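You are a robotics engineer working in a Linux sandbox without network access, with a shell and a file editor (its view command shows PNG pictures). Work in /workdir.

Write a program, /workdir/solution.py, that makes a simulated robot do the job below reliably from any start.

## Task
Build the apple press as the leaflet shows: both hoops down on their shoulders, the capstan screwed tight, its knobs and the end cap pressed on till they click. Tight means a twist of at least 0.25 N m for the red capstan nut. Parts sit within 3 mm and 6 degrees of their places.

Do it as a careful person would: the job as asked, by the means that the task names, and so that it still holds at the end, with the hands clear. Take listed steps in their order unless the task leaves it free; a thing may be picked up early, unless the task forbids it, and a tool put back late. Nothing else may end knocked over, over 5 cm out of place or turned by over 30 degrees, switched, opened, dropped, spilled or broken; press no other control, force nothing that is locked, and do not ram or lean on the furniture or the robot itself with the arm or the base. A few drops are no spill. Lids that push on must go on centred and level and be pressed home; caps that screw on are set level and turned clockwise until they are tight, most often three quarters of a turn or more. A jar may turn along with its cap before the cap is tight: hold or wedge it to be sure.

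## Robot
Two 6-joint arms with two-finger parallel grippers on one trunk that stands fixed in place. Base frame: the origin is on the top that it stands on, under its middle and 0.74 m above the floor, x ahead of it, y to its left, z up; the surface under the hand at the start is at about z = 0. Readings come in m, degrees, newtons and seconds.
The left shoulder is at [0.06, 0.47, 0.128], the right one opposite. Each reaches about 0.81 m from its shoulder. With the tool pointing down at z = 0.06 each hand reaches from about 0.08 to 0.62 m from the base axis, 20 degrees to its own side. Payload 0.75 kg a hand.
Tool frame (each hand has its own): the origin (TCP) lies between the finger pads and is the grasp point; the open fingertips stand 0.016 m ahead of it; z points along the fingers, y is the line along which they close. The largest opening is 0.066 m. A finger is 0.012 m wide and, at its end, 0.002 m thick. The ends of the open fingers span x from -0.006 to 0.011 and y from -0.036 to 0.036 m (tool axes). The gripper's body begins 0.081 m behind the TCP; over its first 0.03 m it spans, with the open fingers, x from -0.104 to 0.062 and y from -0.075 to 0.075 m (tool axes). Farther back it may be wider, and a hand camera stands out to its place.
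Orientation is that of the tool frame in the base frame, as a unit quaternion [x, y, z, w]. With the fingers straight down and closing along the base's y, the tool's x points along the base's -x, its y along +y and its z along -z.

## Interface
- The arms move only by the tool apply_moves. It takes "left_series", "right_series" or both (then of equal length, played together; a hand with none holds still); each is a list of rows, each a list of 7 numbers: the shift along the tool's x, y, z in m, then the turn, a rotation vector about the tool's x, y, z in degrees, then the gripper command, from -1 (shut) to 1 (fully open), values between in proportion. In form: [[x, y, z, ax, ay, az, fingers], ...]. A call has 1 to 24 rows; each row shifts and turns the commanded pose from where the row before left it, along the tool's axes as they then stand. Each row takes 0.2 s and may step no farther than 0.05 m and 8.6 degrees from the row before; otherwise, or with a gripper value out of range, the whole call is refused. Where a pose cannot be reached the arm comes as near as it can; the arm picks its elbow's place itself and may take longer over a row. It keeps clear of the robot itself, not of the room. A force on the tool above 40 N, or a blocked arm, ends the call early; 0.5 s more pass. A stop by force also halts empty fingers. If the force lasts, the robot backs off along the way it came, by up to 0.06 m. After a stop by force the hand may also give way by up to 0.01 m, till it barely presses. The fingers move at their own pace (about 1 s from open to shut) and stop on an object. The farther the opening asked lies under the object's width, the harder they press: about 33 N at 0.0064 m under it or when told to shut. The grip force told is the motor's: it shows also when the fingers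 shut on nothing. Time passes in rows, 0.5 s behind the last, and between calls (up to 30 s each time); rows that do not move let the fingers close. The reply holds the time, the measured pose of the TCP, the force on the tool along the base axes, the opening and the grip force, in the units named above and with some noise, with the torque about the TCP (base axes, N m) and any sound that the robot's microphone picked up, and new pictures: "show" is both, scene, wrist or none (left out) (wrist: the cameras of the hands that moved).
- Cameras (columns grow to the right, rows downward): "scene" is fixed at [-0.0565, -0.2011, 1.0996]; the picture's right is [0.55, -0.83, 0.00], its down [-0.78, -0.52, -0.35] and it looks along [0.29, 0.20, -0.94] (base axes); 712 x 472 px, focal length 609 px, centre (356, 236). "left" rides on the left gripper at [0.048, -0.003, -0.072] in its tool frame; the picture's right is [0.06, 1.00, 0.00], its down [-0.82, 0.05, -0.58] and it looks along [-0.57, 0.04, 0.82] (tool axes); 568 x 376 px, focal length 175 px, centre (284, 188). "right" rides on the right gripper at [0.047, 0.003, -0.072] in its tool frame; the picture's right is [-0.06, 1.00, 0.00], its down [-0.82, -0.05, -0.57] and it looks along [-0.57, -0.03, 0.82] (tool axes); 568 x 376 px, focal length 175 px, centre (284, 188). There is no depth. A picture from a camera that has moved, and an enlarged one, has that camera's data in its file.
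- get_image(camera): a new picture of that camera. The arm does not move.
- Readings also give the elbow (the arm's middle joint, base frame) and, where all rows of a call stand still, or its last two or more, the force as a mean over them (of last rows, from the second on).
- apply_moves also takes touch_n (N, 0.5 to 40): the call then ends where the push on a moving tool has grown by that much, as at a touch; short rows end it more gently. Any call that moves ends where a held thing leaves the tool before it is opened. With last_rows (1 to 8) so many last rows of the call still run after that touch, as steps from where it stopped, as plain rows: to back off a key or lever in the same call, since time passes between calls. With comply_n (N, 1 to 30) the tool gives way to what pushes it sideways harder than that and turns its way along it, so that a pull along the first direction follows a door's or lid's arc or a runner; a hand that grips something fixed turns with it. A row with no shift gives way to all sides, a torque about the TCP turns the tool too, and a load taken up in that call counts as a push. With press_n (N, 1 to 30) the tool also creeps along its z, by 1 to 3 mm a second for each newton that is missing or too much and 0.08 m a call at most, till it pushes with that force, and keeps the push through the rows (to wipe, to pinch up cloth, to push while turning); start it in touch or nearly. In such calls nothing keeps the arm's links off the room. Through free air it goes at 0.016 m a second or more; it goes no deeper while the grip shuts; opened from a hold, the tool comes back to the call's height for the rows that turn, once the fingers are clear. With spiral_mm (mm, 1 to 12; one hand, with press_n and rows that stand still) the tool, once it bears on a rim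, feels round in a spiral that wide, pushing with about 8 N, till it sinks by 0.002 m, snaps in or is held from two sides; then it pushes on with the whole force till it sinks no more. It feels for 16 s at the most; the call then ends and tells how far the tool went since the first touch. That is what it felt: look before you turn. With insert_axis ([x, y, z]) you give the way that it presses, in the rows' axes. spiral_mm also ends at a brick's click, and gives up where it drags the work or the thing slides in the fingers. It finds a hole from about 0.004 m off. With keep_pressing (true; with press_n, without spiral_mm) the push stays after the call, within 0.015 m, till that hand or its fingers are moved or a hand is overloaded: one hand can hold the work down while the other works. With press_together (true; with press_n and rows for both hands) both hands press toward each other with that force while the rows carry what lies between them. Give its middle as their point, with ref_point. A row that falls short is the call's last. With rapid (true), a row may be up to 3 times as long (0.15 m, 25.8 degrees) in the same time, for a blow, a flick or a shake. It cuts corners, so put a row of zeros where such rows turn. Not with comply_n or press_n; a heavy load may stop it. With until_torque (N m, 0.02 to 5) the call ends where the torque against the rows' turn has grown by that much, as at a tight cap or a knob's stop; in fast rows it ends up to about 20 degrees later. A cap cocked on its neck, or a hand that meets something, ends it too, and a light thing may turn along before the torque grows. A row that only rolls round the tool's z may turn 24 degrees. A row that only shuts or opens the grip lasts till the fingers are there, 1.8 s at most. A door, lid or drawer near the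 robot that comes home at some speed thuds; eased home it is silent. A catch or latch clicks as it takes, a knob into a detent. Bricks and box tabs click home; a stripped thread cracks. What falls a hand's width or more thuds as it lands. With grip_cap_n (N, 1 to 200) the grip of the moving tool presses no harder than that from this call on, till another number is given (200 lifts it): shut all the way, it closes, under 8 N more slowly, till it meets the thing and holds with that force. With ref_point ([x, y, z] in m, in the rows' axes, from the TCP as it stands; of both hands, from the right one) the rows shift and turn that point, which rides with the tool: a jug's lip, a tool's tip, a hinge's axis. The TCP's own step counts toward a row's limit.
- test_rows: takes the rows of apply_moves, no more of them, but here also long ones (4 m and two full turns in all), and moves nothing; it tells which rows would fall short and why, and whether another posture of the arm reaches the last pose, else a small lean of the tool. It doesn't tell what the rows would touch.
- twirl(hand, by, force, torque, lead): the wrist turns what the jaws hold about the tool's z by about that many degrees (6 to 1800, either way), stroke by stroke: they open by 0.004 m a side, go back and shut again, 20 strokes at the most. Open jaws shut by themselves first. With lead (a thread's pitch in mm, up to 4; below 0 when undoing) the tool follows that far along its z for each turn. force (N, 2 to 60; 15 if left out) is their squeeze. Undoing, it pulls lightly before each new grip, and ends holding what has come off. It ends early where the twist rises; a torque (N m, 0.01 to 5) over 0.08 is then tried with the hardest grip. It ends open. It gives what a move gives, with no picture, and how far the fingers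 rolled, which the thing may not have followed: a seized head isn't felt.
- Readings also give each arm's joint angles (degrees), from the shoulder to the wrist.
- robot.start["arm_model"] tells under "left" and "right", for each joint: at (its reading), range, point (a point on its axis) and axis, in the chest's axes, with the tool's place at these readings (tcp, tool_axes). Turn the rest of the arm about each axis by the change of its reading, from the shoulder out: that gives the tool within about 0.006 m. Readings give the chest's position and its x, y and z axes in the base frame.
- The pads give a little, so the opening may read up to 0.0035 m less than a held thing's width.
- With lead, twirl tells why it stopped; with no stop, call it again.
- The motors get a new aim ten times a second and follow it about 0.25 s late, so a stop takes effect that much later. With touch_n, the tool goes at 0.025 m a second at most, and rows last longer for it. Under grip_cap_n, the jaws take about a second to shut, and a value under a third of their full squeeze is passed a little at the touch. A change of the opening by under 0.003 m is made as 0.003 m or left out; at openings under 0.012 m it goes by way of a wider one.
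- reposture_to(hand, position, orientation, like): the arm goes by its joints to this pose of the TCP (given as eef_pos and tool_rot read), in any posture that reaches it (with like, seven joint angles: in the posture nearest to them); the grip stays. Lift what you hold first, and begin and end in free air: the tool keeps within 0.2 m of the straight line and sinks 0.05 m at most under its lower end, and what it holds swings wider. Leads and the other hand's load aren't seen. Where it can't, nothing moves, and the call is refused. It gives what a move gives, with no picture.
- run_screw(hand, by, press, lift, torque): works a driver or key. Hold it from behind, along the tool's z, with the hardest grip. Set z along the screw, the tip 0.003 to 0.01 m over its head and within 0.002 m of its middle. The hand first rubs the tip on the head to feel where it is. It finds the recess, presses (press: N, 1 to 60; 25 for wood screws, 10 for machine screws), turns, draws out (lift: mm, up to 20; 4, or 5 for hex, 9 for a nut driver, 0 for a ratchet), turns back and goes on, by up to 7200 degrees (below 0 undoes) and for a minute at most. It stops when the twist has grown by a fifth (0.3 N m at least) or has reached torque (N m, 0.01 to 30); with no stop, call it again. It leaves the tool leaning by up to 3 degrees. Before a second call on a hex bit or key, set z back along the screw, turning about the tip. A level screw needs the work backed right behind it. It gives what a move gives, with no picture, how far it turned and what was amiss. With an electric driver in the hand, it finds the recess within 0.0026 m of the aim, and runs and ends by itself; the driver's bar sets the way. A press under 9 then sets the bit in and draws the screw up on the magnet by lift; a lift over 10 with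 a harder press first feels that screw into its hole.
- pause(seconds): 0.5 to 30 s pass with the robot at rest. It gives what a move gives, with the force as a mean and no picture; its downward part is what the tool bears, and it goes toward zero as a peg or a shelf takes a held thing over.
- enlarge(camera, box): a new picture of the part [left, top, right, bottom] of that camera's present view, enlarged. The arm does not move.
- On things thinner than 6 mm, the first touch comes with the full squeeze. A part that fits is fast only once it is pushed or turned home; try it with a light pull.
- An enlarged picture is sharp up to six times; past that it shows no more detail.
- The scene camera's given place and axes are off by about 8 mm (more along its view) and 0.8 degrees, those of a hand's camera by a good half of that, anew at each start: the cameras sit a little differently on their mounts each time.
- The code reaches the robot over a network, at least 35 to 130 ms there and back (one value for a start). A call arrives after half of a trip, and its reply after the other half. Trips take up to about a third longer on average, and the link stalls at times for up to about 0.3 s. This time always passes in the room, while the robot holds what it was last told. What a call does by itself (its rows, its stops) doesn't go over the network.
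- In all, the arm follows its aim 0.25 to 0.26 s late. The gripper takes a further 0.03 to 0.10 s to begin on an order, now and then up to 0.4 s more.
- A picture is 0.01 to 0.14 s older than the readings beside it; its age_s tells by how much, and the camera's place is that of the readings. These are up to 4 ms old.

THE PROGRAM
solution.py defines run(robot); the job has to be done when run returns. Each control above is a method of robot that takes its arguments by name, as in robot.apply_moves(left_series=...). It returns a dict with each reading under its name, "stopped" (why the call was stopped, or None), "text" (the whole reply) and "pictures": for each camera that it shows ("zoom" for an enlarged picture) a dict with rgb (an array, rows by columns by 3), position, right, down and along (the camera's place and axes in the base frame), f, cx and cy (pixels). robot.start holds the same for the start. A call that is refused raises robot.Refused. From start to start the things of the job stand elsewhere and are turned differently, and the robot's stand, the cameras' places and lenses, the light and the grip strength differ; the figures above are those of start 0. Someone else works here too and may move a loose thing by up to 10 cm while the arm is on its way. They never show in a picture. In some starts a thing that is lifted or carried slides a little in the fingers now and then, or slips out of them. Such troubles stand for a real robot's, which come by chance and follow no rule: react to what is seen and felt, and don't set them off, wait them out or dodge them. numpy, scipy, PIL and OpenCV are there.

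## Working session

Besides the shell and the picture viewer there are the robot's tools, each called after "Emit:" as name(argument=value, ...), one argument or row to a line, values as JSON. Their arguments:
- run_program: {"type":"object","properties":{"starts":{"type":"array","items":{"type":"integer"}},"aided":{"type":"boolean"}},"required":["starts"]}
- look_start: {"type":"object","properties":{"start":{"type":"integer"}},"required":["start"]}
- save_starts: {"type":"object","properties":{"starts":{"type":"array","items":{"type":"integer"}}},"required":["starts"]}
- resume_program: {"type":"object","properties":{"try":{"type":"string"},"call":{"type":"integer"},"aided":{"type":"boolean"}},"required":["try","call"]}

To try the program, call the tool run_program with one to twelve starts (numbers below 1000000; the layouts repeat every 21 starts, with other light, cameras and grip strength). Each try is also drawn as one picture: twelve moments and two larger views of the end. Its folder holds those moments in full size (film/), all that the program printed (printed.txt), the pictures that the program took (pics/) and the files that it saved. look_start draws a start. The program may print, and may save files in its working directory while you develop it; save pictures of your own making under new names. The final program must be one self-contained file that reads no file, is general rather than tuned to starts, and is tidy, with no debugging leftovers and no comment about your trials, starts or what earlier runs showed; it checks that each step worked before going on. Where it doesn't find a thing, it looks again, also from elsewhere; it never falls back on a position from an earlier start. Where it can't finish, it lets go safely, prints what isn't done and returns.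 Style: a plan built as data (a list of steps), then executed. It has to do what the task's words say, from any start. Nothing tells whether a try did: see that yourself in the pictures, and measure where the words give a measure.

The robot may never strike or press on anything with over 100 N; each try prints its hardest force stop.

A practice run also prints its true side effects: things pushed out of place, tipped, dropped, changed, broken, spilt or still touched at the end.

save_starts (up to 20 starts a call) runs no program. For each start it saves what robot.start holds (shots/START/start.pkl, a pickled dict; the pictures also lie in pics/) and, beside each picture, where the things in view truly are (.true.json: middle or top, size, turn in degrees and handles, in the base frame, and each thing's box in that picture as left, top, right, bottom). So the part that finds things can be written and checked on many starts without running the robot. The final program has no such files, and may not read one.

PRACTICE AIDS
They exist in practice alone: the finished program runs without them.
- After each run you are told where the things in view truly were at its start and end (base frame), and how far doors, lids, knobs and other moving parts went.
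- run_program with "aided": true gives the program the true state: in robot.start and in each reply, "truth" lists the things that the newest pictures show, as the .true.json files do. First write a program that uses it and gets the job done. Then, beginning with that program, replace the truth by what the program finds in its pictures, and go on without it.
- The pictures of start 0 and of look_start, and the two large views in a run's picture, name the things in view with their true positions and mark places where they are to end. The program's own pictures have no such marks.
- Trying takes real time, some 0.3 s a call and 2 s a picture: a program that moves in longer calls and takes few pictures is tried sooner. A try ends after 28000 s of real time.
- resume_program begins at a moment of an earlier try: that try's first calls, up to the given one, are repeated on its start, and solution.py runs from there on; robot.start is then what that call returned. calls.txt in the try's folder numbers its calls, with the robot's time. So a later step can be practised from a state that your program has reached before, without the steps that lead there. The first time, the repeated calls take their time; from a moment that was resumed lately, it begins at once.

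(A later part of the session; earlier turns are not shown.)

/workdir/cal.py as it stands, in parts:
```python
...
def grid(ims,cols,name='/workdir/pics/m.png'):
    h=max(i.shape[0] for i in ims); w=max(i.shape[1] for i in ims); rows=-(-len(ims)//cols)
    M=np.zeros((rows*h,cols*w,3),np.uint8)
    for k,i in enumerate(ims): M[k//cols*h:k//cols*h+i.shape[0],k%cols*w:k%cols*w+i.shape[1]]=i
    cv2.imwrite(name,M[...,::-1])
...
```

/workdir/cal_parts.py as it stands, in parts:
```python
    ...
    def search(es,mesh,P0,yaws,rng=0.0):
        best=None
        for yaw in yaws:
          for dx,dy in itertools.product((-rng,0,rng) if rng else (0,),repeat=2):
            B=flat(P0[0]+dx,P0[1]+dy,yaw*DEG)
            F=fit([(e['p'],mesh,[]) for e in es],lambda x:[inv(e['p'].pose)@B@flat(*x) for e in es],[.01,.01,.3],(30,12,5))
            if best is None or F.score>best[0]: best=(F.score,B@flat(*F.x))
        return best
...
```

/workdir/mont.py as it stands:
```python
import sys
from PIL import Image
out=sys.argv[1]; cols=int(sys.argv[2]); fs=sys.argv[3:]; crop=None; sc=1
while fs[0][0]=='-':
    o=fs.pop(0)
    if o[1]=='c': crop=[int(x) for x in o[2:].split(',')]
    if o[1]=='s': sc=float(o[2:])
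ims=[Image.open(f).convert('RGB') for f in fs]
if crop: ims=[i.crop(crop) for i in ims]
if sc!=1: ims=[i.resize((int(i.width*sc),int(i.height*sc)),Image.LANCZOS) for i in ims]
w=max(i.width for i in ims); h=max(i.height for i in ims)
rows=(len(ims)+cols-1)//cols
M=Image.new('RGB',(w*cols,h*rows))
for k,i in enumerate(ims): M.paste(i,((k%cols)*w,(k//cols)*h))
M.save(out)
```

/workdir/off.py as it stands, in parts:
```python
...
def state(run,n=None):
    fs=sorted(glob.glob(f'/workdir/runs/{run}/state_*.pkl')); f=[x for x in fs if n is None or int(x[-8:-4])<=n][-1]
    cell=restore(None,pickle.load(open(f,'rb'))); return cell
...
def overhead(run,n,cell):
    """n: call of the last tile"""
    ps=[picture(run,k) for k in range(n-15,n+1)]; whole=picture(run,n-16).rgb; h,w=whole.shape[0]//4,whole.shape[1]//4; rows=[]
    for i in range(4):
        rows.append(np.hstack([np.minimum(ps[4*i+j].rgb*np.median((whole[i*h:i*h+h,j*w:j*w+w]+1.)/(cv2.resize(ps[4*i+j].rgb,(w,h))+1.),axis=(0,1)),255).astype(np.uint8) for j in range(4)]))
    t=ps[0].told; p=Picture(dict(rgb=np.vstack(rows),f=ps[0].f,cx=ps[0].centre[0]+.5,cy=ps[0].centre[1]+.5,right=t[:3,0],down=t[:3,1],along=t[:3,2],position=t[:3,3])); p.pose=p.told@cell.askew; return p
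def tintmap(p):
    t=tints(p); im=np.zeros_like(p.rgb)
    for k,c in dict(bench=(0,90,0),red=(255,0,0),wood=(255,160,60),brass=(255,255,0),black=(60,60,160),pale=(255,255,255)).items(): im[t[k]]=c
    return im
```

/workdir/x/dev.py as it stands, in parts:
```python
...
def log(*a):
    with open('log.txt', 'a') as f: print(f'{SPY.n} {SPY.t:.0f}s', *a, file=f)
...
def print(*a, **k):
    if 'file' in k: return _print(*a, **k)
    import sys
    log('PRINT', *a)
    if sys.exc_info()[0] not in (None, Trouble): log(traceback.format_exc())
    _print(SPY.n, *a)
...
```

```bash
cd /workdir && grep -av "miss \|  apply\|  repos" runs/032_start3/log.txt | awk '$1>=835 && $1<=905' | cut -c1-230; echo; grep -av "miss " runs/032_start8/log.txt | awk '$1>=86' | cut -c1-200 | grep -av "  apply" | head -50
```

```text
838 1511s line_up None [ 0.12  0.09 22.46] tilt [ 0.17 -0.26 -0.05] drop 0.0 (0, 0, 0)
840 1518s feel_in False [-0.34  0.32 13.58] tilt [-0.27  0.1  -0.34] drop 0.0 (0, 0, 0)
843 1522s gauge knob 0.56 [-0.07  0.03  0.02][-0.05 -0.37 -0.09]
843 1522s sight capstan 0.44 tool moved [-0.41  0.27  3.26] [ 0.1   0.51 -0.  ] thing [ 0.41 -0.27] -0.1
844 1523s line_up None [-0.34  0.26 27.28] tilt [0.06 0.04 0.06] drop 0.0 (0, 0, 0)
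845 1523s gauge knob 0.55 [ 0.01  0.   -0.02][0.   0.   0.01]
845 1523s sight capstan 0.47 tool moved [-0.8  -0.85 -0.03] [ 0.55 -0.1   0.  ] thing [0.2  0.21] 0.1
849 1529s line_up None [-0.08  1.29 17.75] tilt [ 0.12 -0.25  0.27] drop 0.0 (0, 0, 0)
851 1535s feel_in True [-0.06  0.87 12.54] tilt [-0.1  -0.1  -0.13] drop 0.0 (0, 0, 0)
852 1537s insert None [0.2  0.27 1.33] tilt [ 0.4  -0.05 -0.15] drop 0.0 (0, 0, 0)
855 1540s sight pan 0.55 tool moved [-0.   -0.3   0.92] [0.77 0.33 0.02] thing [0.   0.14] 0.0
855 1540s examine knob 0.58 moved [-0.3  -0.54  2.17][ 0.07 -0.95 -0.67] at [ 50.52  17.54 157.53][ 0.5  -0.85 51.39]
858 1548s sight pan 0.49 tool moved [ 0.98  0.25 -1.87] [0.12 0.37 0.34] thing [-0.42 -0.47] -2.0
858 1548s examine knob 0.68 moved [-0.4   0.74  1.57][ 2.56 -0.47 -0.05] at [ 49.45  18.24 156.92][ 2.6   0.73 52.01]
866 1561s ===== second knob done
866 1561s TAKE left end cap [189.84   1.01   0.  ][  0.     0.   -89.59] tool z [ 0.   -0.17 -0.98] w 0.020800000000000003
868 1568s review: lost [] new [] moved [2.] missing []
869 1568s sight end cap 0.74 tool moved [-0.14 -0.33  0.98] [ 1.05 -0.27 -0.01] thing [0.14 0.33] 0.0
876 1580s gauge end cap 0.55 [ 0.66  0.01 -1.02][ 0.58 -9.25  0.14]
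878 1590s gauge end cap 0.58 [ 0.12 -0.04 -0.17][ 0.64 -0.68  0.11]
883 1599s TAKE left end cap [466.19 299.01   0.  ][  0.   0. -30.] tool z [ 0.15 -0.09 -0.98] w 0.020800000000000003
885 1602s review: lost [] new [] moved [2.] missing []
886 1602s sight end cap 0.71 tool moved [ 0.11 -0.12  0.73] [ 0.4   0.52 -0.08] thing [-0.11  0.12] 0.0
892 1612s gauge end cap 0.55 [ 0.13 -0.   -1.49][-0.09 -9.71 -0.15]
894 1616s gauge end cap 0.55 [ 0.08  0.02 -0.12][-0.58 -0.45 -0.05]
898 1624s TAKE left end cap [464.91 300.91   0.  ][  0.   0. -30.] tool z [ 0.15 -0.09 -0.98] w 0.020800000000000003
900 1627s review: lost [] new [] moved [4.] missing []
901 1627s sight end cap 0.72 tool moved [ 0.18 -0.15  0.61] [ 0.43  0.62 -0.1 ] thing [-0.18  0.15] 0.0

86 118s review: lost [] new [] moved [2. 1. 1. 2.] missing ['drain plate', 'stave', 'stave']
88 122s review: lost [] new [('stave', 0.41, [36.0, 141.0, 49.0])] moved [10. 10.] missing ['drain plate', 'stave', 'stave']
90 127s review: lost [] new [('stave', 0.41, [75.0, 237.0, 49.0])] moved [9.] missing ['drain plate', 'stave', 'stave']
92 130s review: lost [] new [] moved [] missing ['drain plate', 'stave', 'stave']
94 135s review: lost [] new [] moved [5. 5.] missing ['drain plate', 'stave', 'stave']
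96 139s review: lost [('stave', [81.0, 229.0, 49.0])] new [] moved [0. 1. 1. 0.] missing ['drain plate', 'stave', 'stave']
98 142s review: lost [('stave', [36.0, 141.0, 49.0])] new [] moved [3. 2. 1. 1. 3.] missing ['drain plate', 'stave', 'stave']
102 154s review: lost [] new [] moved [2. 2. 4. 2.] missing ['drain plate', 'stave', 'stave']
105 164s review: lost [] new [] moved [4. 5. 3. 4.] missing ['drain plate', 'stave', 'stave']
108 173s review: lost [] new [] moved [0. 1. 2.] missing ['drain plate', 'stave', 'stave']
110 176s review: lost [] new [] moved [1. 1. 2.] missing ['drain plate', 'stave', 'stave']
112 179s review: lost [] new [('drain plate', 0.57, [475.0, -253.0, 9.0])] moved [] missing ['stave', 'stave']
115 188s review: lost [] new [] moved [2. 2.] missing ['stave', 'stave']
117 192s review: lost [] new [] moved [3. 2. 2. 3. 3.] missing ['stave', 'stave']
121 202s review: lost [('knob', [190.0, -241.0, 11.0])] new [] moved [1. 1. 2.] missing ['stave', 'stave', 'knob']
124 212s review: lost [] new [] moved [5. 2. 2. 3. 2.] missing ['stave', 'stave', 'knob']
126 217s review: lost [] new [('knob', 0.44, [504.0, 96.0, 11.0])] moved [3. 3. 2.] missing ['stave', 'stave', 'knob']
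129 226s review: lost [] new [] moved [] missing ['stave', 'stave', 'knob']
131 229s review: lost [('press plate', [331.0, -241.0, 14.0]), ('knob', [504.0, 96.0, 11.0])] new [('knob', 0.59, [190.0, -240.0, 11.0])] moved [1. 1.] missing ['press plate', 'stave', 'stave']
134 239s review: lost [] new [('press plate', 0.65, [329.0, -238.0, 14.0])] moved [1. 1.] missing ['stave', 'stave']
134 239s errors [-1.1   0.59 -1.22  0.15  4.12  2.67] [ 7.84  0.59 -7.19] [ 0.29  1.74 -1.28] [ 0.43  0.22  0.46  0.1  -0.5  -0.04  0.4   0.17 -0.04 -0.12 -0.07 -0.21] lag [[0.06, -0.83, -0.48, 0.65, 
134 239s ===== begun
134 239s TAKE right drain plate [ 475.06 -252.7     0.  ][  0.     0.   106.73] tool z [-0.25  0.83 -0.5 ] w 0.0256
138 257s review: lost [] new [] moved [3. 3.] missing ['stave', 'stave']
139 257s sight drain plate 0.48 tool moved [ 0.14 -0.81  0.13] [ 0.3  -0.22  0.03] thing [-0.14  0.81] -0.0
144 265s gauge drain plate 0.60 [-1.09  0.08  0.65][-0.36  0.25 -0.12]
144 265s PRINT drain plate: there is no free way
144 265s ===== clearing
145 281s PRINT drain plate: there is no place to put the drain plate down
145 281s ===== clearing
146 284s PRINT drain plate: there is no place to put the drain plate down
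146 284s ===== clearing
147 286s PRINT drain plate: there is no place to put the drain plate down
147 286s ===== clearing
148 289s PRINT drain plate: there is no place to put the drain plate down
148 289s ===== clearing
148 289s PRINT drain plate: there is no place to put the drain plate down
148 289s ===== clearing
148 289s PRINT drain plate: there is no place to put the drain plate down
148 289s ===== clearing
148 289s Traceback (most recent call last):
  File "solution.py", line 2213, in experiment
    perform(cell, step); save(cell, step.title + ' done')
    ~~~~~~~^^^^^^^^^^^^
  File "solution.py", line 2071, in perform
    raise Trouble(f'gave up at the {step.title}')
<run_path>.Trouble: gave up at the drain plate
During handling of the above exception, another exception occurred:
Traceback (most recent call last):
  File "solution.py", line 2219, in run
```

```bash
cd /workdir && ls runs/032_start8/dbg | head -40 | tr '\n' ' '; grep -a "review" runs/032_start8/log.txt | head -4 | cut -c1-900; python3 - <<'E'
from off import *
c=state('032_start8',134)
import re
calls=[l for l in open('runs/032_start8/calls.txt')]
n=[int(l.split()[0]) for l in open('runs/032_start8/log.txt') if 'review' in l][0]
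p=overhead('032_start8',n,c)
im=cv2.resize(p.rgb,None,fx=.4,fy=.4,interpolation=cv2.INTER_AREA); tm=cv2.resize(tintmap(p),None,fx=.4,fy=.4,interpolation=cv2.INTER_AREA)
grid([im,tm],1,'/tmp/m.png')
E
```

```text
0084_review.jpg 0086_review.jpg 0088_review.jpg 0090_review.jpg 0092_review.jpg 0094_review.jpg 0096_review.jpg 0098_review.jpg 0102_review.jpg 0105_review.jpg 0108_review.jpg 0110_review.jpg 0112_review.jpg 0115_review.jpg 0117_review.jpg 0121_review.jpg 0124_review.jpg 0126_review.jpg 0129_review.jpg 0131_review.jpg 0134_review.jpg 0138_review.jpg 0139_sight.jpg 0144_gauge.jpg 84 105s review: lost [] new [('stave', 0.87, [123.0, 25.0, 49.0]), ('end cap', 0.84, [155.0, -288.0, 10.0]), ('stave', 0.83, [87.0, 292.0, 49.0]), ('stave', 0.83, [36.0, 170.0, 49.0]), ('stave', 0.8, [155.0, 169.0, 49.0]), ('press plate', 0.8, [330.0, -242.0, 14.0]), ('stave', 0.79, [77.0, 239.0, 49.0]), ('block', 0.79, [509.0, 187.0, 14.0]), ('black hoop', 0.78, [350.0, -373.0, 9.0]), ('washer', 0.77, [179.0, -127.0, 4.0]), ('knob', 0.75, [113.0, 102.0, 11.0]), ('block', 0.74, [412.0, 111.0, 14.0]), ('capstan', 0.73, [107.0, -116.0, 16.0]), ('stave', 0.62, [285.0, 171.0, 57.0]), ('knob', 0.61, [191.0, -240.0, 11.0]), ('silver hoop', 0.52, [463.0, 302.0, 6.0])] moved [] missing ['drain plate', 'stave', 'stave']
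86 118s review: lost [] new [] moved [2. 1. 1. 2.] missing ['drain plate', 'stave', 'stave']
88 122s review: lost [] new [('stave', 0.41, [36.0, 141.0, 49.0])] moved [10. 10.] missing ['drain plate', 'stave', 'stave']
90 127s review: lost [] new [('stave', 0.41, [75.0, 237.0, 49.0])] moved [9.] missing ['drain plate', 'stave', 'stave']
```

View /tmp/m.png

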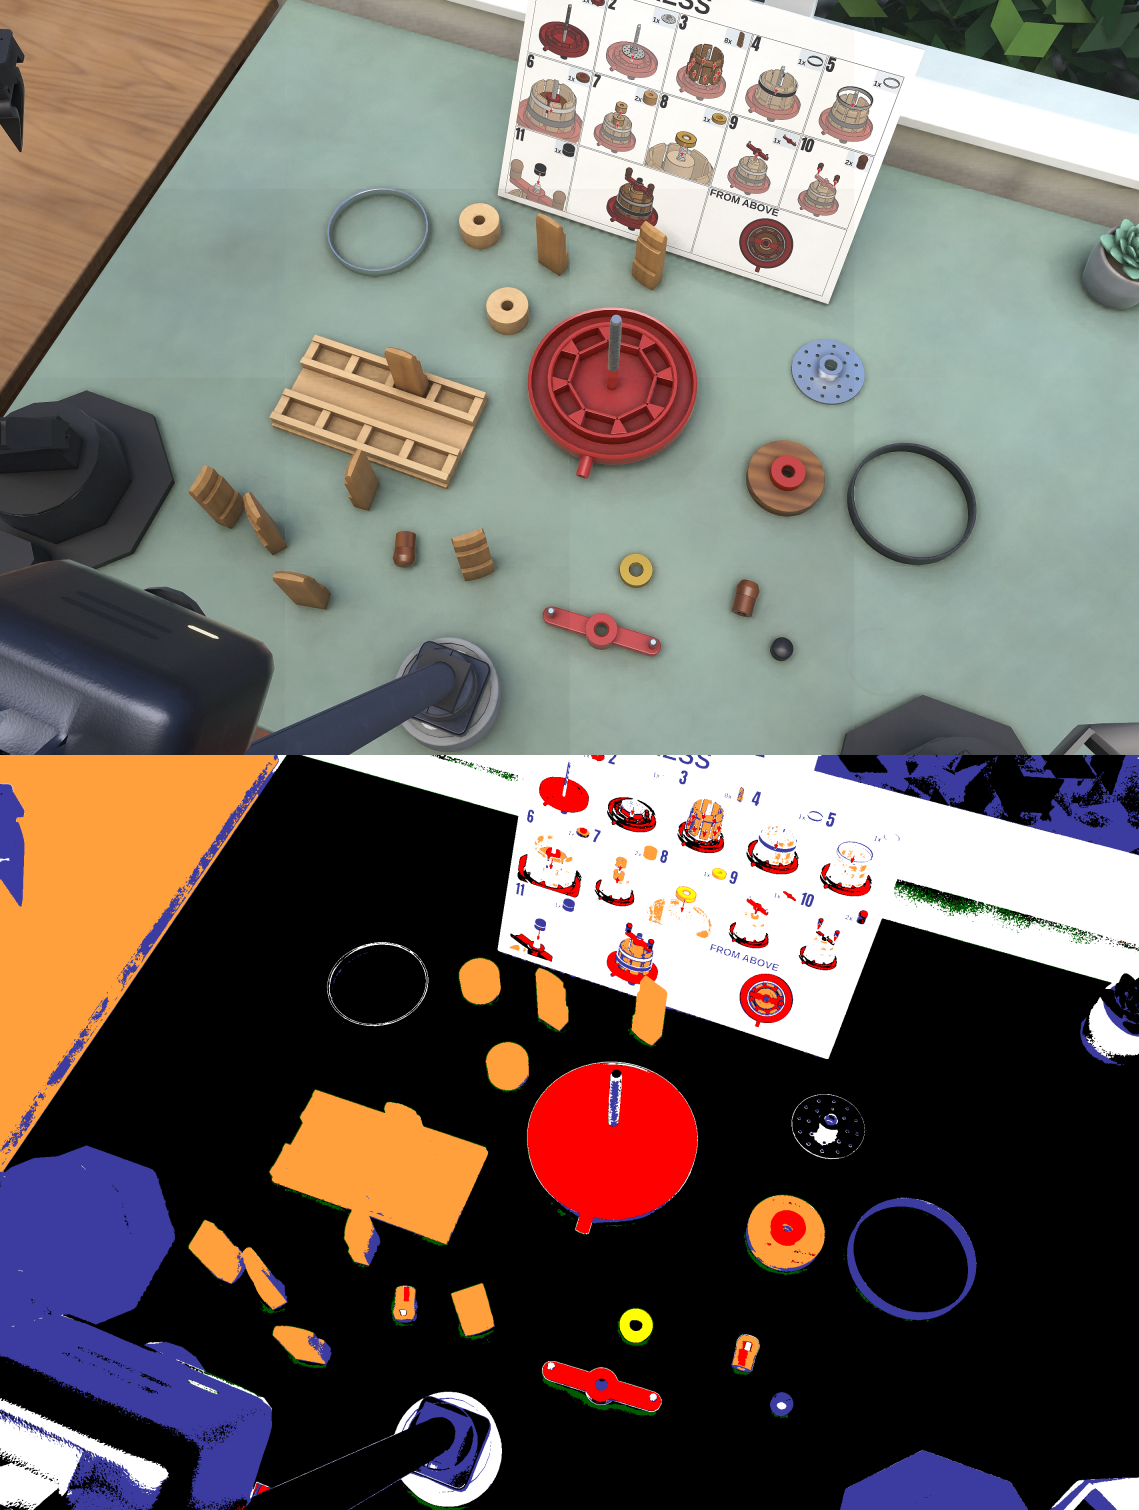

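```bash
cd /workdir && grep -av "miss \|  repos" runs/032_start5/log.txt | awk '$1>=636 && $1<=690' | cut -c1-210; ls runs/032_start5/dbg | awk -F_ '$1>=636 && $1<=690' | tr '\n' ' '; grep -a "gauge end cap" runs/032_start{2,4,6,10}/log.txt | cut -c1-130
```

```text
636 1242s   apply l n=22  p=[278.3 570.8 289.5] F=[ 0.2  0.2 -0.6] T=[ 0.1  -0.02  0.05] o=5.8 
637 1248s   apply r n=24  p=[493.  -46.8  68.2] F=[0.4 0.6 2.5] T=[-0.05  0.08  0.02] o=35.2 
638 1249s   apply r n=2  p=[491.3 -47.7  67.1] F=[ 0.3 -0.4  0.1] T=[ 0.03 -0.05 -0.05] o=35.2 
639 1249s review: lost [] new [] moved [2.] missing []
640 1249s sight end cap 0.59 tool moved [-0.44 -0.43  1.38] [-0.28  0.07  0.  ] thing [0.44 0.43] -0.0
641 1250s   apply r n=5  p=[494.1 -44.9  46. ] F=[-2.2 -3.  -1.5] T=[ 0.04 -0.05 -0.04] o=35.2 
642 1252s   apply r n=4  p=[497.  -43.   50.1] F=[-3.5 -3.5 -0.4] T=[ 0.05 -0.05  0.03] o=35.2 
643 1254s   apply r n=9 {'touch_n': 20} p=[503.7 -29.9  25.5] F=[ 2.5  2.2 -0.7] T=[-0.08  0.08  0.01] o=35.2 
644 1256s   apply r n=1  p=[504.  -30.3  25.4] F=[0.49 0.84 0.16] T=[ 0.03 -0.09  0.  ] o=19.9 
645 1258s   apply r n=9  p=[502.1 -30.9  58.3] F=[-1.9 -1.5 -1.5] T=[ 0.   -0.05  0.01] o=19.9 
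646 1258s gauge end cap 0.37 [-2.28 -0.08  4.07][ 0.03 -5.01 -0.4 ]
647 1263s   apply r n=19  p=[349.4  52.  210.8] F=[1.8 3.3 0.2] T=[-0.06  0.04 -0.04] o=19.9 
648 1263s gauge end cap 0.58 [-0.   -0.06  0.2 ][0.01 0.19 0.02]
648 1263s sight pan 0.61 tool moved [-0.32 -0.54 -0.46] [-0.09  0.23 -0.08] thing [0.32 0.64] 0.5
649 1265s   apply r n=4  p=[353.8  54.3 205.3] F=[2.5 6.4 2.1] T=[-0.04  0.03 -0.07] o=19.9 
650 1267s   apply r n=4  p=[353.3  51.2 208.9] F=[3.1 5.6 1.8] T=[-0.06  0.03 -0.05] o=19.9 
651 1268s   apply r n=4  p=[353.5  51.8 206.7] F=[2.4 5.  2.4] T=[-0.09  0.01  0.  ] o=19.9 
651 1268s line_up None [-1.61 -0.36 19.04] tilt [-0.06 -0.25  0.29] drop 0.0 (0, 0, 0)
652 1268s gauge end cap 0.61 [ 0.01 -0.    0.01][0.   0.01 0.  ]
652 1268s sight pan 0.62 tool moved [ 0.19  0.11 -0.07] [ 0.   -0.01  0.03] thing [-0.05 -0.06] -0.2
653 1270s   apply r n=4  p=[354.4  51.8 199.2] F=[2.6 5.9 2.6] T=[-0.09  0.   -0.04] o=19.9 
654 1271s   apply r n=4  p=[353.2  51.5 196. ] F=[3.4 6.5 1. ] T=[-0.09  0.04  0.03] o=19.9 
655 1272s   apply r n=4  p=[353.4  51.6 195.8] F=[ 2.1  2.1 -0.3] T=[ 0.05  0.01 -0.01] o=19.9 
656 1274s   apply r n=4  p=[352.4  51.1 198.1] F=[-2.4 -5.  -2.9] T=[ 0.04 -0.02  0.01] o=19.9 
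656 1274s line_up None [-3.05 -0.24 10.35] tilt [-0.25  0.81  0.14] drop 0.0 (0, 0, 0)
657 1274s   apply r n=1  p=[352.9  51.7 196. ] F=[-3.  -6.4 -0.8] T=[ 0.06 -0.02 -0.01] o=19.9 
658 1279s   apply r n=22  p=[352.7  52.8 195.7] F=[-4.  -8.2  0.1] T=[-0.07  0.08 -0.04] o=19.9 
658 1279s feel_in True [-1.37  0.97  8.02] tilt [ 0.03 -0.07  0.08] drop 0.0 (0, 0, 0)
659 1280s   apply r n=2 {'touch_n': 20} p=[354.   54.2 195.3] F=[-3.8 -5.5  5.9] T=[ 0.03 -0.06  0.02] o=19.9 
659 1280s insert None [0.74 1.12 7.69] tilt [ 0.08 -0.67  0.16] drop 0.0 (0, 0, 0)
660 1281s   apply r n=1  p=[353.6  53.7 185.2] F=[-0.65 -1.12  2.36] T=[-0.08  0.01  0.03] o=29.9 
661 1284s   apply r n=9  p=[338.2  38.5 225.7] F=[1.4 5.  1.2] T=[-0.04  0.01  0.  ] o=29.9 
662 1284s sight pan 0.75 tool moved [0.37 0.23 0.45] [-0.18  0.2   0.07] thing [-0.16 -0.19] -0.5
662 1284s examine end cap 0.18 moved [0.44 0.72 1.81][-0.2   0.15  0.02] at [ -0.2    0.82 161.81][-0.24  0.06 45.02]
663 1290s   apply r n=24  p=[ 273.1 -570.7  287.6] F=[ 1.9 -1.4  1.5] T=[-0.03 -0.02 -0.04] o=29.9 
664 1290s   apply r n=2  p=[ 272.8 -570.7  287.5] F=[-0.7  1.1 -1.1] T=[ 0.04  0.02 -0.05] o=29.9 
665 1295s   apply l n=18  p=[272.6 172.6 371.2] F=[ 0.4 -1.   1.6] T=[0.01 0.05 0.05] o=66.0 
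666 1295s sight pan 0.65 tool moved [ 2.22 -1.62  2.41] [0.3  0.64 0.14] thing [-0.99  0.71] -0.1
666 1295s examine end cap 0.25 moved [ 0.24 -0.63  2.2 ][ 0.31  0.21 -0.04] at [  0.61  -0.28 162.2 ][ 0.21  0.32 44.96]
666 1295s PRINT unclear end cap 0.2463580106183238 [ 0. -0.  0.]
667 1298s   apply l n=13  p=[360.6  54.4 232.9] F=[ 5.3 -9.   3.6] T=[ 0.06 -0.01  0.02] o=6.8 
668 1298s sight pan 0.48 tool moved [-0.24  0.15  3.58] [0.34 0.39 0.03] thing [ 0.11 -0.1 ] -0.2
668 1298s examine end cap 0.17 moved [0.72 1.41 0.84][ 0.69 -0.13  0.28] at [ -0.49   1.5  160.84][ 0.7   0.15 45.28]
669 1300s   apply l n=7  p=[361.7  53.5 194. ] F=[ 2.7 -4.9  0.6] T=[ 0.03 -0.01 -0.02] o=6.8 
670 1302s   apply l n=4  p=[360.3  55.2 194.3] F=[ 0.7 -0.3 -0.6] T=[0.03 0.02 0.  ] o=6.8 
671 1303s   apply l n=4  p=[360.8  53.  193.8] F=[ 4.4 -7.2  1.8] T=[ 0.1   0.02 -0.01] o=6.8 
672 1305s   apply l n=4  p=[359.6  54.4 193.9] F=[-0.7  1.  -1.1] T=[-0.01  0.06  0.03] o=6.8 
673 1306s   apply l n=2 {'touch_n': 20} p=[361.2  53.6 186.2] F=[ 4.5 -7.3  2.3] T=[ 0.04  0.06 -0.1 ] o=6.8 
674 1307s   apply l n=6  p=[361.5  54.  185.5] F=[-1.67  2.66  7.71] T=[-0.1   0.11 -0.03] o=7.0 
675 1309s   apply l n=6  p=[361.6  53.9 185.4] F=[ 1.35 -0.7  15.24] T=[ 0.03  0.22 -0.03] o=6.8 
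676 1311s   apply l n=6  p=[361.7  53.9 185.3] F=[ 0.78 -1.04 18.52] T=[0.05 0.21 0.01] o=6.8 
677 1313s   apply l n=6  p=[361.7  53.9 185.3] F=[ 1.39 -1.9  21.3 ] T=[ 0.03  0.29 -0.05] o=6.8 
678 1314s   apply l n=6  p=[361.7  54.1 185.3] F=[-0.75  1.94 21.37] T=[-0.14  0.18  0.  ] o=7.1 
679 1316s   apply l n=6  p=[361.8  54.1 185.2] F=[-2.4   4.82 21.46] T=[-0.18  0.19  0.  ] o=7.0 
680 1318s   apply l n=6  p=[361.8  54.  185.1] F=[-2.6   5.08 23.89] T=[-0.2   0.27  0.01] o=7.0 
681 1320s   apply l n=6  p=[361.9  54.  185. ] F=[-1.56  3.14 29.32] T=[-0.2   0.28 -0.03] o=7.0 
682 1322s   apply l n=6  p=[361.9  54.1 185. ] F=[-3.69  5.67 27.32] T=[-0.23  0.23 -0.04] o=7.1 
683 1323s   apply l n=4  p=[361.7  53.3 186.8] F=[ 0.59 -0.4   0.96] T=[ 0.08 -0.01 -0.02] o=6.8 
684 1325s   apply l n=9  p=[356.5  55.1 234.6] F=[-4.1  5.9 -2.7] T=[-0.04 -0.02  0.02] o=6.8 
685 1325s sight pan 0.64 tool moved [-0.52  2.34 -6.48] [-0.52 -0.23 -0.06] thing [ 0.23 -1.  ] 0.2
685 1325s examine end cap 0.23 moved [ 0.76 -2.28  2.97][ 0.15 -0.15 -0.24] at [  2.14  -1.07 162.97][ 0.2  -0.08 44.76]
686 1329s   apply l n=13  p=[269.9 171.1 373.4] F=[ 1.3 -3.5  3. ] T=[0.04 0.01 0.09] o=66.0 
687 1329s sight pan 0.65 tool moved [ 2.03 -2.01  2.53] [0.26 0.68 0.07] thing [-0.9   0.89] -0.0
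687 1329s examine end cap 0.26 moved [ 0.61 -0.71  2.14][ 0.29  0.18 -0.14] at [  0.93  -0.07 162.14][ 0.21  0.29 44.86]
687 1329s PRINT unclear end cap 0.2625678909698058 [ 0. -0.  0.]
688 1332s   apply l n=13  p=[358.7  56.  237.6] F=[ 3.5 -4.1  1.4] T=[0.05 0.06 0.02] o=6.6 
689 1332s sight pan 0.23 tool moved [0. 0. 0.] [0. 0. 0.] thing [0. 0.] 0.0
689 1332s examine end cap 0.23 moved [-0.5   0.08  0.33][ 0.62 -0.64  0.19] at [ -0.41  -0.3  160.33][ 0.83 -0.36 45.19]
690 1334s   apply l n=7  p=[359.2  54.  198.1] F=[-1.   1.5 -1.8] T=[0.08 0.02 0.  ] o=6.6 
0639_review.jpg 0640_sight.jpg 0646_gauge.jpg 0648_gauge.jpg 0648_sight.jpg 0652_gauge.jpg 0652_sight.jpg 0662_examine.jpg 0662_sight.jpg 0666_examine.jpg 0666_sight.jpg 0668_examine.jpg 0668_sight.jpg 0685_examine.jpg 0685_sight.jpg 0687_examine.jpg 0687_sight.jpg 0689_examine.jpg 0689_sight.jpg runs/032_start2/log.txt:777 1400s gauge end cap 0.41 [-1.02  0.05  1.33][-0.35  7.09 -0.47]
runs/032_start2/log.txt:779 1405s gauge end cap 0.67 [-0.22 -0.03  0.52][ 0.02  0.58 -0.02]
runs/032_start2/log.txt:781 1406s gauge end cap 0.67 [-0.02 -0.    0.01][ 0.    0.03 -0.  ]
runs/032_start4/log.txt:693 1372s gauge end cap 0.38 [ 0.45 -0.1  -0.82][ -0.32 -12.89  -0.32]
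runs/032_start4/log.txt:695 1377s gauge end cap 0.66 [-0.35  0.05  0.33][0.01 0.08 0.  ]
runs/032_start4/log.txt:697 1379s gauge end cap 0.66 [-0.01  0.    0.01][0.   0.01 0.  ]
runs/032_start4/log.txt:705 1393s gauge end cap 0.68 [-0.    0.    0.02][0. 0. 0.]
runs/032_start6/log.txt:818 1529s gauge end cap 0.65 [ 0.86 -0.05 -1.77][ 0.4  -5.72  0.31]
runs/032_start6/log.txt:820 1536s gauge end cap 0.64 [-0.11 -0.01  0.35][-0.02 -0.17 -0.  ]
runs/032_start6/log.txt:822 1538s gauge end cap 0.61 [0.03 0.   0.02][-0.   -0.01  0.  ]
runs/032_start10/log.txt:758 1394s gauge end cap 0.56 [ 0.34  0.06 -1.78][ -2.12 -10.29   0.15]
runs/032_start10/log.txt:761 1402s gauge end cap 0.68 [ 0.01 -0.08  0.12][ 0.11  0.16 -0.01]
runs/032_start10/log.txt:764 1405s gauge end cap 0.70 [-0.02 -0.   -0.01][ 0.    0.01 -0.  ]
runs/032_start10/log.txt:769 1415s gauge end cap 0.70 [-0.01 -0.    0.01][ 0.  0. -0.]
runs/032_start10/log.txt:778 1430s gauge end cap 0.68 [-0.05 -0.04  0.11][ 0.11  0.17 -0.01]
runs/032_start10/log.txt:780 1432s gauge end cap 0.68 [-0.01  0.01 -0.01][0.   0.01 0.  ]
```

```bash
cd /workdir && D=runs/032_start5/dbg; python3 mont.py /tmp/m.jpg 3 -s0.75 $D/0640_sight.jpg $D/0646_gauge.jpg $D/0652_sight.jpg $D/0662_examine.jpg $D/0666_examine.jpg runs/032_start3/dbg/0876_gauge.jpg runs/032_start4/dbg/0693_gauge.jpg runs/032_start4/dbg/0697_sight.jpg $(ls runs/032_start5/dbg/*snap.jpg | head -1)
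```

```text
(no output)
```

View /tmp/m.jpg

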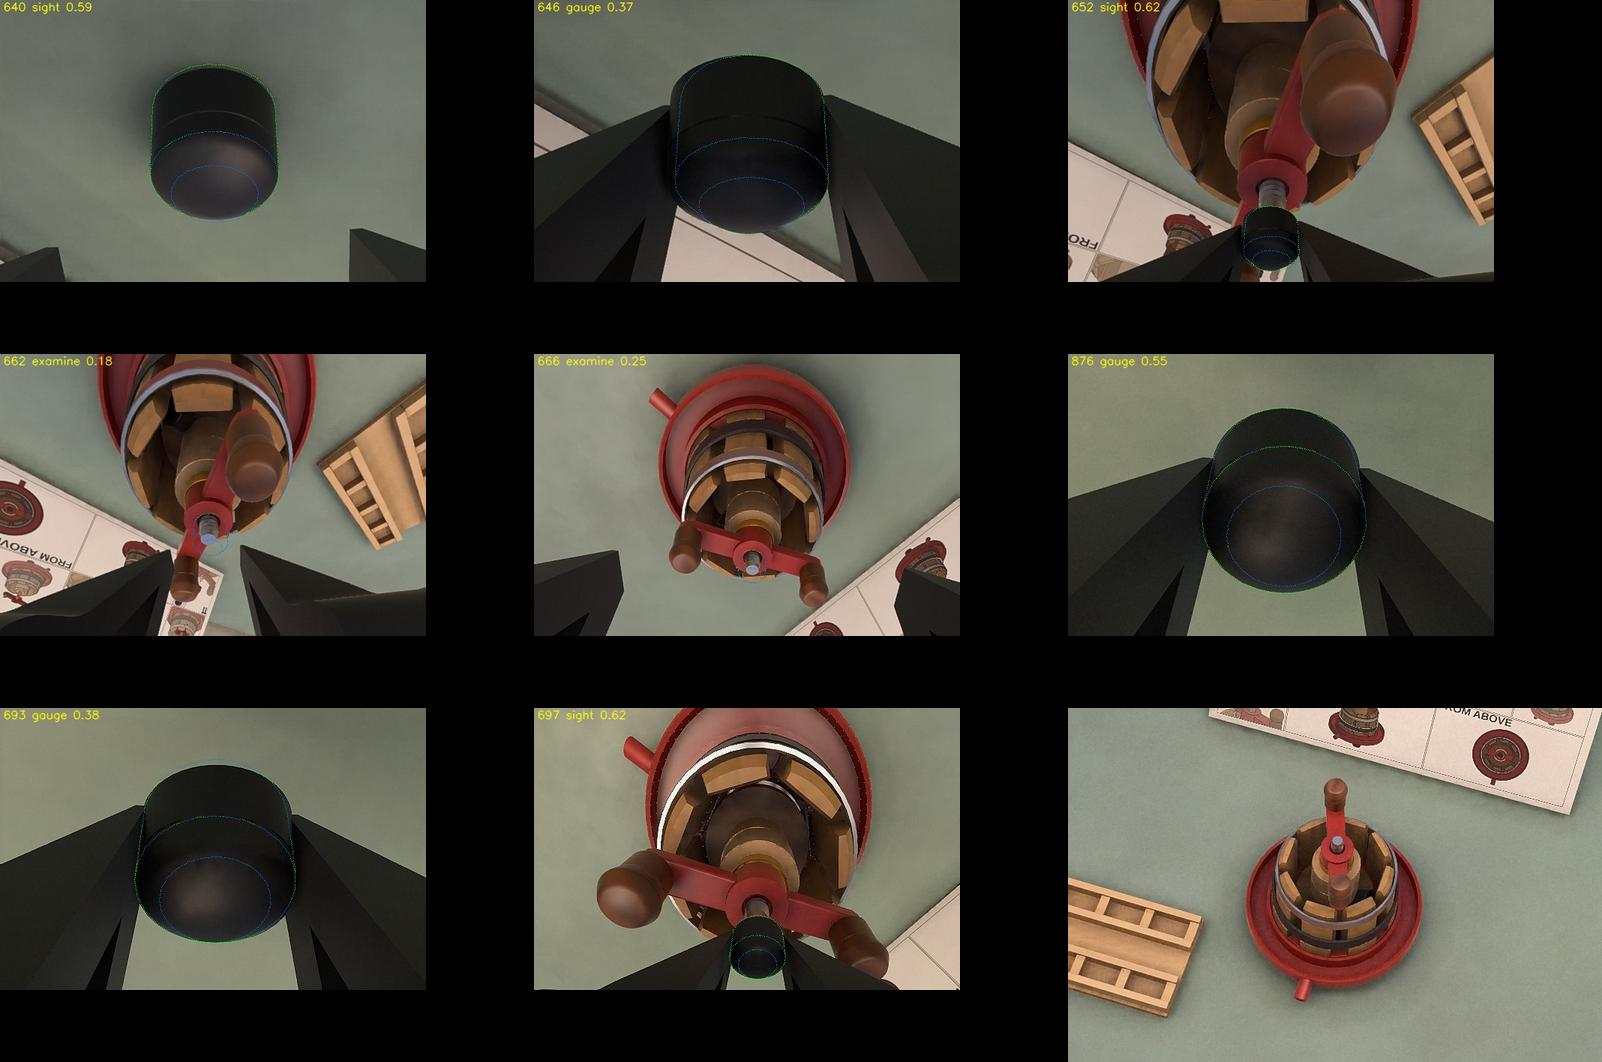

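```bash
cd /workdir && cat > st_ins.py <<'E'
import re,glob,sys,numpy as np
rows={}
for f in sorted(glob.glob(f'/workdir/runs/{sys.argv[1]}_start*/log.txt'),key=lambda s:int(s.split('start')[1].split('/')[0])):
    kind=None; seq=[]
    for l in open(f,errors='ignore'):
        m=re.search(r'TAKE (\w+) (\D+?) \[',l)
        if m: kind=m[2]; seq=[]
        m=re.search(r' feel_in (\w+) \[(.*?)\]',l)
        if m: seq.append(('+' if m[1]=='True' else '-')+'%.0f'%float(m[2].split()[2]))
        m=re.search(r' (insert|drape) \w+ \[(.*?)\] tilt \[(.*?)\] drop ([\d.]+)',l)
        if m: rows.setdefault(kind,[]).append(f.split('start')[1].split('/')[0]+':'+''.join(seq)+'>%.0f/%.0f'%(float(m[2].split()[2]),1000*float(m[4]))); seq=[]
for k,v in rows.items(): print(k,' '.join(v)); print()
E
python3 st_ins.py 032
```

```text
drain plate 0:+140>57/56 1:+139>59/56 2:+138>33/32 3:+139>55/56 4:+138>48/48 5:+140>56/56 6:+140>56/56 7:+141>57/56 9:+139>33/32 10:+139>58/56 11:+138>35/32

stave 0:+9>1/0 0:+13>3/0 0:+12>-0/0 0:+11>11/8 0:+11>8/8 0:+9>9/8 0:+11>9/8 1:+14>3/0 1:+11>10/8 1:+11>3/0 1:+9>9/8 1:-22-21+10>0/0 1:+10>10/8 1:+10>10/8 1:+11>11/8 2:+11>2/0 2:+11>-0/0 2:+10>-0/0 2:-17-17+12>8/8 2:+11>8/8 2:+13>2/0 2:+12>9/8 2:-16+11>11/8 3:+9>1/0 3:+11>1/0 3:+11>1/0 3:+12>2/0 3:+11>2/0 3:+13>5/0 3:+11>11/8 3:+11>11/8 4:+10>2/0 4:+12>10/8 4:+12>1/0 4:+10>10/8 4:+11>2/0 4:+10>10/8 4:+12>12/8 4:+10>10/8 5:+11>-1/0 5:+11>1/0 5:+11>9/8 5:+12>1/0 5:+10>1/0 5:+12>8/8 5:+11>11/8 5:+12>9/8 6:+11>1/0 6:+10>10/8 6:+10>1/0 6:+9>9/8 6:+9>1/0 6:+11>1/0 6:+12>10/8 6:+9>9/8 7:+13>3/0 7:+11>11/8 7:+9>3/0 7:+12>1/0 7:+12>7/8 7:+11>7/8 7:+10>10/8 7:+13>7/8 9:+10>1/0 9:+11>-0/0 9:+11>10/8 9:+12>-0/0 9:+11>-1/0 9:+11>10/8 9:+11>11/8 9:+11>9/8 10:+9>1/0 10:+11>9/8 10:+12>5/8 10:+13>5/0 10:+12>9/8 10:+10>6/0 10:+12>8/8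 10:+10>10/8 11:+12>3/0 11:+10>1/0 11:+11>-0/0 11:+11>9/8 11:+11>9/8 11:+12>0/0 11:+10>10/8 11:+11>1/0

black hoop 1:>37/8 2:>34/0 3:>34/8 4:>35/8 5:>35/8 6:>35/8 9:>39/0 10:>34/0 11:>36/8

silver hoop 1:>10/0 2:>12/0 3:>11/0 4:>12/0 5:>9/0 6:>12/0 9:>11/0 10:>9/0 11:>7/0

press plate 1:-130-131-131-131-127+124>109/32 2:+121>51/48 3:+124>42/40 4:+124>39/40 5:+123>50/48 6:+122>32/32 9:+121>50/48 10:+121>60/56 11:-127-126+124>45/40

block 1:+94>24/24 1:+64>1/0 2:+97>25/24 2:+67>4/0 3:+95>26/24 3:+64>2/0 4:+94>25/24 4:+67>2/0 5:+95>25/24 5:+65>0/0 6:+97>27/24 6:+67>2/0 9:+95>26/24 9:+65>1/0 10:+93>25/24 10:+66>1/0 11:+97>30/24 11:+67>1/0

washer 1:+39>7/8 2:+37>8/8 3:+37>11/8 4:+38>9/8 5:+38>11/8 6:+39>10/8 9:+38>10/8 10:+40>11/8 11:+39>10/8

capstan 1:+19>2/0 2:+17>2/0 3:+19>3/0 4:+17>1/0 5:+16>0/0 6:+20>3/0 9:+18>0/0 10:+16>-0/0 11:+20>3/0

knob 2:+12>3/0 2:+12>3/0 3:+12>3/0 3:-14-14+13>1/0 4:+11>3/0 4:+12>3/0 5:+10>1/0 5:+12>3/0 6:-14-14-14+13>2/0 6:+12>2/0 10:+12>5/0 10:+10>2/0

end cap 2:+7>2/0 4:-11+7>3/0 5:+8>8/0 6:+7>5/0 10:-10-10+9>9/0
```

```bash
cd /workdir && cat > st_ex.py <<'E'
import re,glob,sys,numpy as np
rows={}
for f in sorted(glob.glob(f'/workdir/runs/{sys.argv[1]}_start*/log.txt'),key=lambda s:int(s.split('start')[1].split('/')[0])):
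    for l in open(f,errors='ignore'):
        m=re.search(r'examine (\D+) ([\d.]+) moved \[(.*?)\]\[(.*?)\] at \[(.*?)\]\[(.*?)\]',l)
        if m: rows.setdefault(m[1],[]).append([float(m[2]),*map(float,m[3].split()),*map(float,m[4].split()),float(m[5].split()[2])])
np.set_printoptions(precision=2,suppress=True,linewidth=200)
for k,v in rows.items():
    v=np.array(v); q=[0,10,50,90,100]
    print(k,len(v),'score',np.percentile(v[:,0],q),'xy',np.percentile(np.hypot(v[:,1],v[:,2]),q[2:]),'dz',np.percentile(v[:,3],q),'tilt',np.percentile(np.hypot(v[:,4],v[:,5]),q[2:]))
E
python3 st_ex.py 032; for s in 1 9 11; do grep -av "miss " runs/032_start$s/log.txt | grep -a -B9 -m1 "no free way" | cut -c1-200; echo; done
```

```text
drain plate 11 score [0.7  0.72 0.79 0.85 0.89] xy [0.56 0.82 0.92] dz [-1.23 -1.22 -0.97 -0.65 -0.62] tilt [0.47 0.66 1.19]
stave 87 score [0.46 0.5  0.59 0.71 0.75] xy [0.32 0.55 0.79] dz [-1.06 -0.59 -0.23  0.33  1.4 ] tilt [0.26 0.41 0.6 ]
black hoop 9 score [0.48 0.48 0.58 0.64 0.65] xy [0.94 1.62 1.75] dz [-1.32 -1.27 -1.12 -0.72 -0.45] tilt [0.48 1.44 4.75]
silver hoop 9 score [0.54 0.56 0.58 0.64 0.68] xy [1.23 1.65 1.73] dz [-1.17 -0.98 -0.58 -0.08 -0.06] tilt [1.27 1.8  1.82]
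press plate 9 score [0.6  0.63 0.69 0.72 0.74] xy [0.61 1.06 1.72] dz [-1.19 -1.19 -1.09 -0.84 -0.81] tilt [0.53 0.76 0.8 ]
block 18 score [0.76 0.77 0.81 0.83 0.85] xy [0.6  1.04 1.25] dz [-1.1  -1.05 -0.23  0.18  0.57] tilt [0.72 1.31 1.77]
washer 9 score [0.59 0.61 0.71 0.77 0.8 ] xy [0.64 1.07 1.07] dz [-0.12  0.15  0.66  1.72  2.57] tilt [1.34 1.87 1.89]
capstan 168 score [0.16 0.5  0.57 0.64 0.72] xy [0.69 1.71 5.75] dz [-3.51 -1.31  0.11  1.29  3.7 ] tilt [1.04 1.86 4.85]
knob 28 score [0.35 0.48 0.61 0.73 0.81] xy [0.84 3.08 3.73] dz [-1.76 -0.14  1.29  2.3   3.04] tilt [1.08 2.87 4.63]
end cap 62 score [0.14 0.19 0.26 0.69 0.84] xy [1.29 3.34 3.87] dz [-0.1   0.61  2.34 22.9  48.82] tilt [0.55 1.16 2.31]
893 1249s   apply r n=5  p=[358.1 -46.4 197. ] F=[2.8 3.5 1.3] T=[-0.02  0.06  0.05] o=46.6 
894 1251s   apply r n=9 {'touch_n': 20} p=[354.  -42.1 172. ] F=[-1.2 -1.7 -1.1] T=[-0.01 -0.06  0.  ] o=46.6 
895 1252s   apply r n=1  p=[354.5 -42.1 172.6] F=[-0.35 -0.68 -0.3 ] T=[-0.07  0.01  0.01] o=31.5 
896 1258s   apply r n=24 {'until_torque': 0.35} p=[354.3 -43.1 170.2] F=[-6.3 -9.  -0.5] T=[-0.06  0.09  0.09] o=31.5 
897 1260s   apply r n=6 {'until_torque': 0.35} p=[354.3 -43.4 170.5] F=[2.5 3.3 6.4] T=[-0.06  0.14  0.09] o=31.5 
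898 1261s   apply r n=1  p=[356.7 -44.  166.8] F=[-1.41 -1.82  1.29] T=[-0.08  0.03  0.03] o=46.6 
899 1263s   apply r n=6  p=[354.1 -47.5 190.5] F=[1.6 1.5 1.9] T=[-0.04  0.03  0.  ] o=46.6 
900 1263s sight pan 0.60 tool moved [-0.27 -0.95 -0.87] [-0.08  0.52 -0.  ] thing [0.12 0.44] 0.1
900 1263s examine capstan 0.48 moved [-0.94 -0.28  1.65][ 0.58  0.44 -0.5 ] at [  0.2    0.96 145.85][   0.81   -0.33 -118.86]
900 1263s PRINT capstan: there is no free way

509 960s   apply l n=4 {'touch_n': 20} p=[358.5  78.2 171.6] F=[ 3.3 -5.4  1.7] T=[0.01 0.07 0.  ] o=46.6 
510 962s   apply l n=4 {'touch_n': 20} p=[357.7  79.7 169.1] F=[-0.2 -0.7 -0.4] T=[0.06 0.02 0.01] o=46.6 
511 963s   apply l n=1  p=[356.2  79.5 169.4] F=[-0.28  0.37 -0.54] T=[-0.01  0.28 -0.05] o=31.4 
512 968s   apply l n=24 {'until_torque': 0.35} p=[356.9  76.  168.3] F=[-8.2  8.8  1.2] T=[-0.05 -0.09  0.13] o=31.4 
513 973s   apply l n=18 {'until_torque': 0.35} p=[355.1  78.4 167.8] F=[-6.4  7.5  0.3] T=[-0.13  0.03  0.07] o=31.4 
514 974s   apply l n=1  p=[354.8  78.3 167.8] F=[-1.33  1.79 -0.78] T=[-0.02 -0.08  0.02] o=46.6 
515 977s   apply l n=9  p=[362.2  75.2 214. ] F=[ 0.9 -0.8 -0.2] T=[-0.03  0.01  0.02] o=46.6 
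516 977s sight pan 0.69 tool moved [ 0.32  0.21 -0.49] [-0.06  0.09 -0.03] thing [-0.14 -0.07] 0.1
516 977s examine capstan 0.70 moved [-0.43  0.37 -0.09][ 0.53 -0.41  2.05] at [ -0.34   0.45 140.18][  0.48  -0.47 -10.7 ]
516 977s PRINT capstan: there is no free way

630 1073s   apply r n=8  p=[351.2 -30.8 177.8] F=[-1.8 -3.5 -2.3] T=[0.   0.06 0.04] o=43.7 
631 1078s   apply r n=23  p=[350.4 -29.9 177.1] F=[-2.4 -2.1 -1.3] T=[ 0.09 -0.03 -0.02] o=43.7 
632 1084s   apply r n=23 {'touch_n': 20} p=[353.1 -12.1 152.9] F=[ 2.9  1.5 -0.5] T=[-0.06  0.01  0.07] o=43.7 
632 1084s PRINT capstan: the fingers did not get round the capstan
632 1084s ===== clearing
633 1087s   apply r n=15  p=[312.2 -32.6 170.5] F=[-1.  -0.2 -1.7] T=[-0.03 -0.03 -0.12] o=43.7 
634 1092s   apply r n=24  p=[ -11.2 -307.   253.7] F=[ 0.6  0.2 -3.8] T=[-0.05 -0.03  0.07] o=43.7 right hand out of reach, approached as far as the arm can: row 21 (row 21: joint 6 at its end (1 is a
635 1093s   apply r n=5  p=[ -11.3 -306.3  254.1] F=[ 0.4 -1.2 -2.8] T=[-0.05 -0.02  0.07] o=43.7 right hand out of reach, approached as far as the arm can: row 1 (row 1: joint 6 at its end (1 is at t
637 1093s truth [('steel dra', [5.0, -2.0, 35.0], 0), ('black hoo', [5.0, -3.0, 67.0], 0), ('silver ho', [4.0, -3.0, 107.0], 0), ('wooden pr', [5.0, -2.0, 58.0], 0), ('round bee', [5.0, -3.0, 114.0], 
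637 1093s PRINT capstan: there is no free way
```

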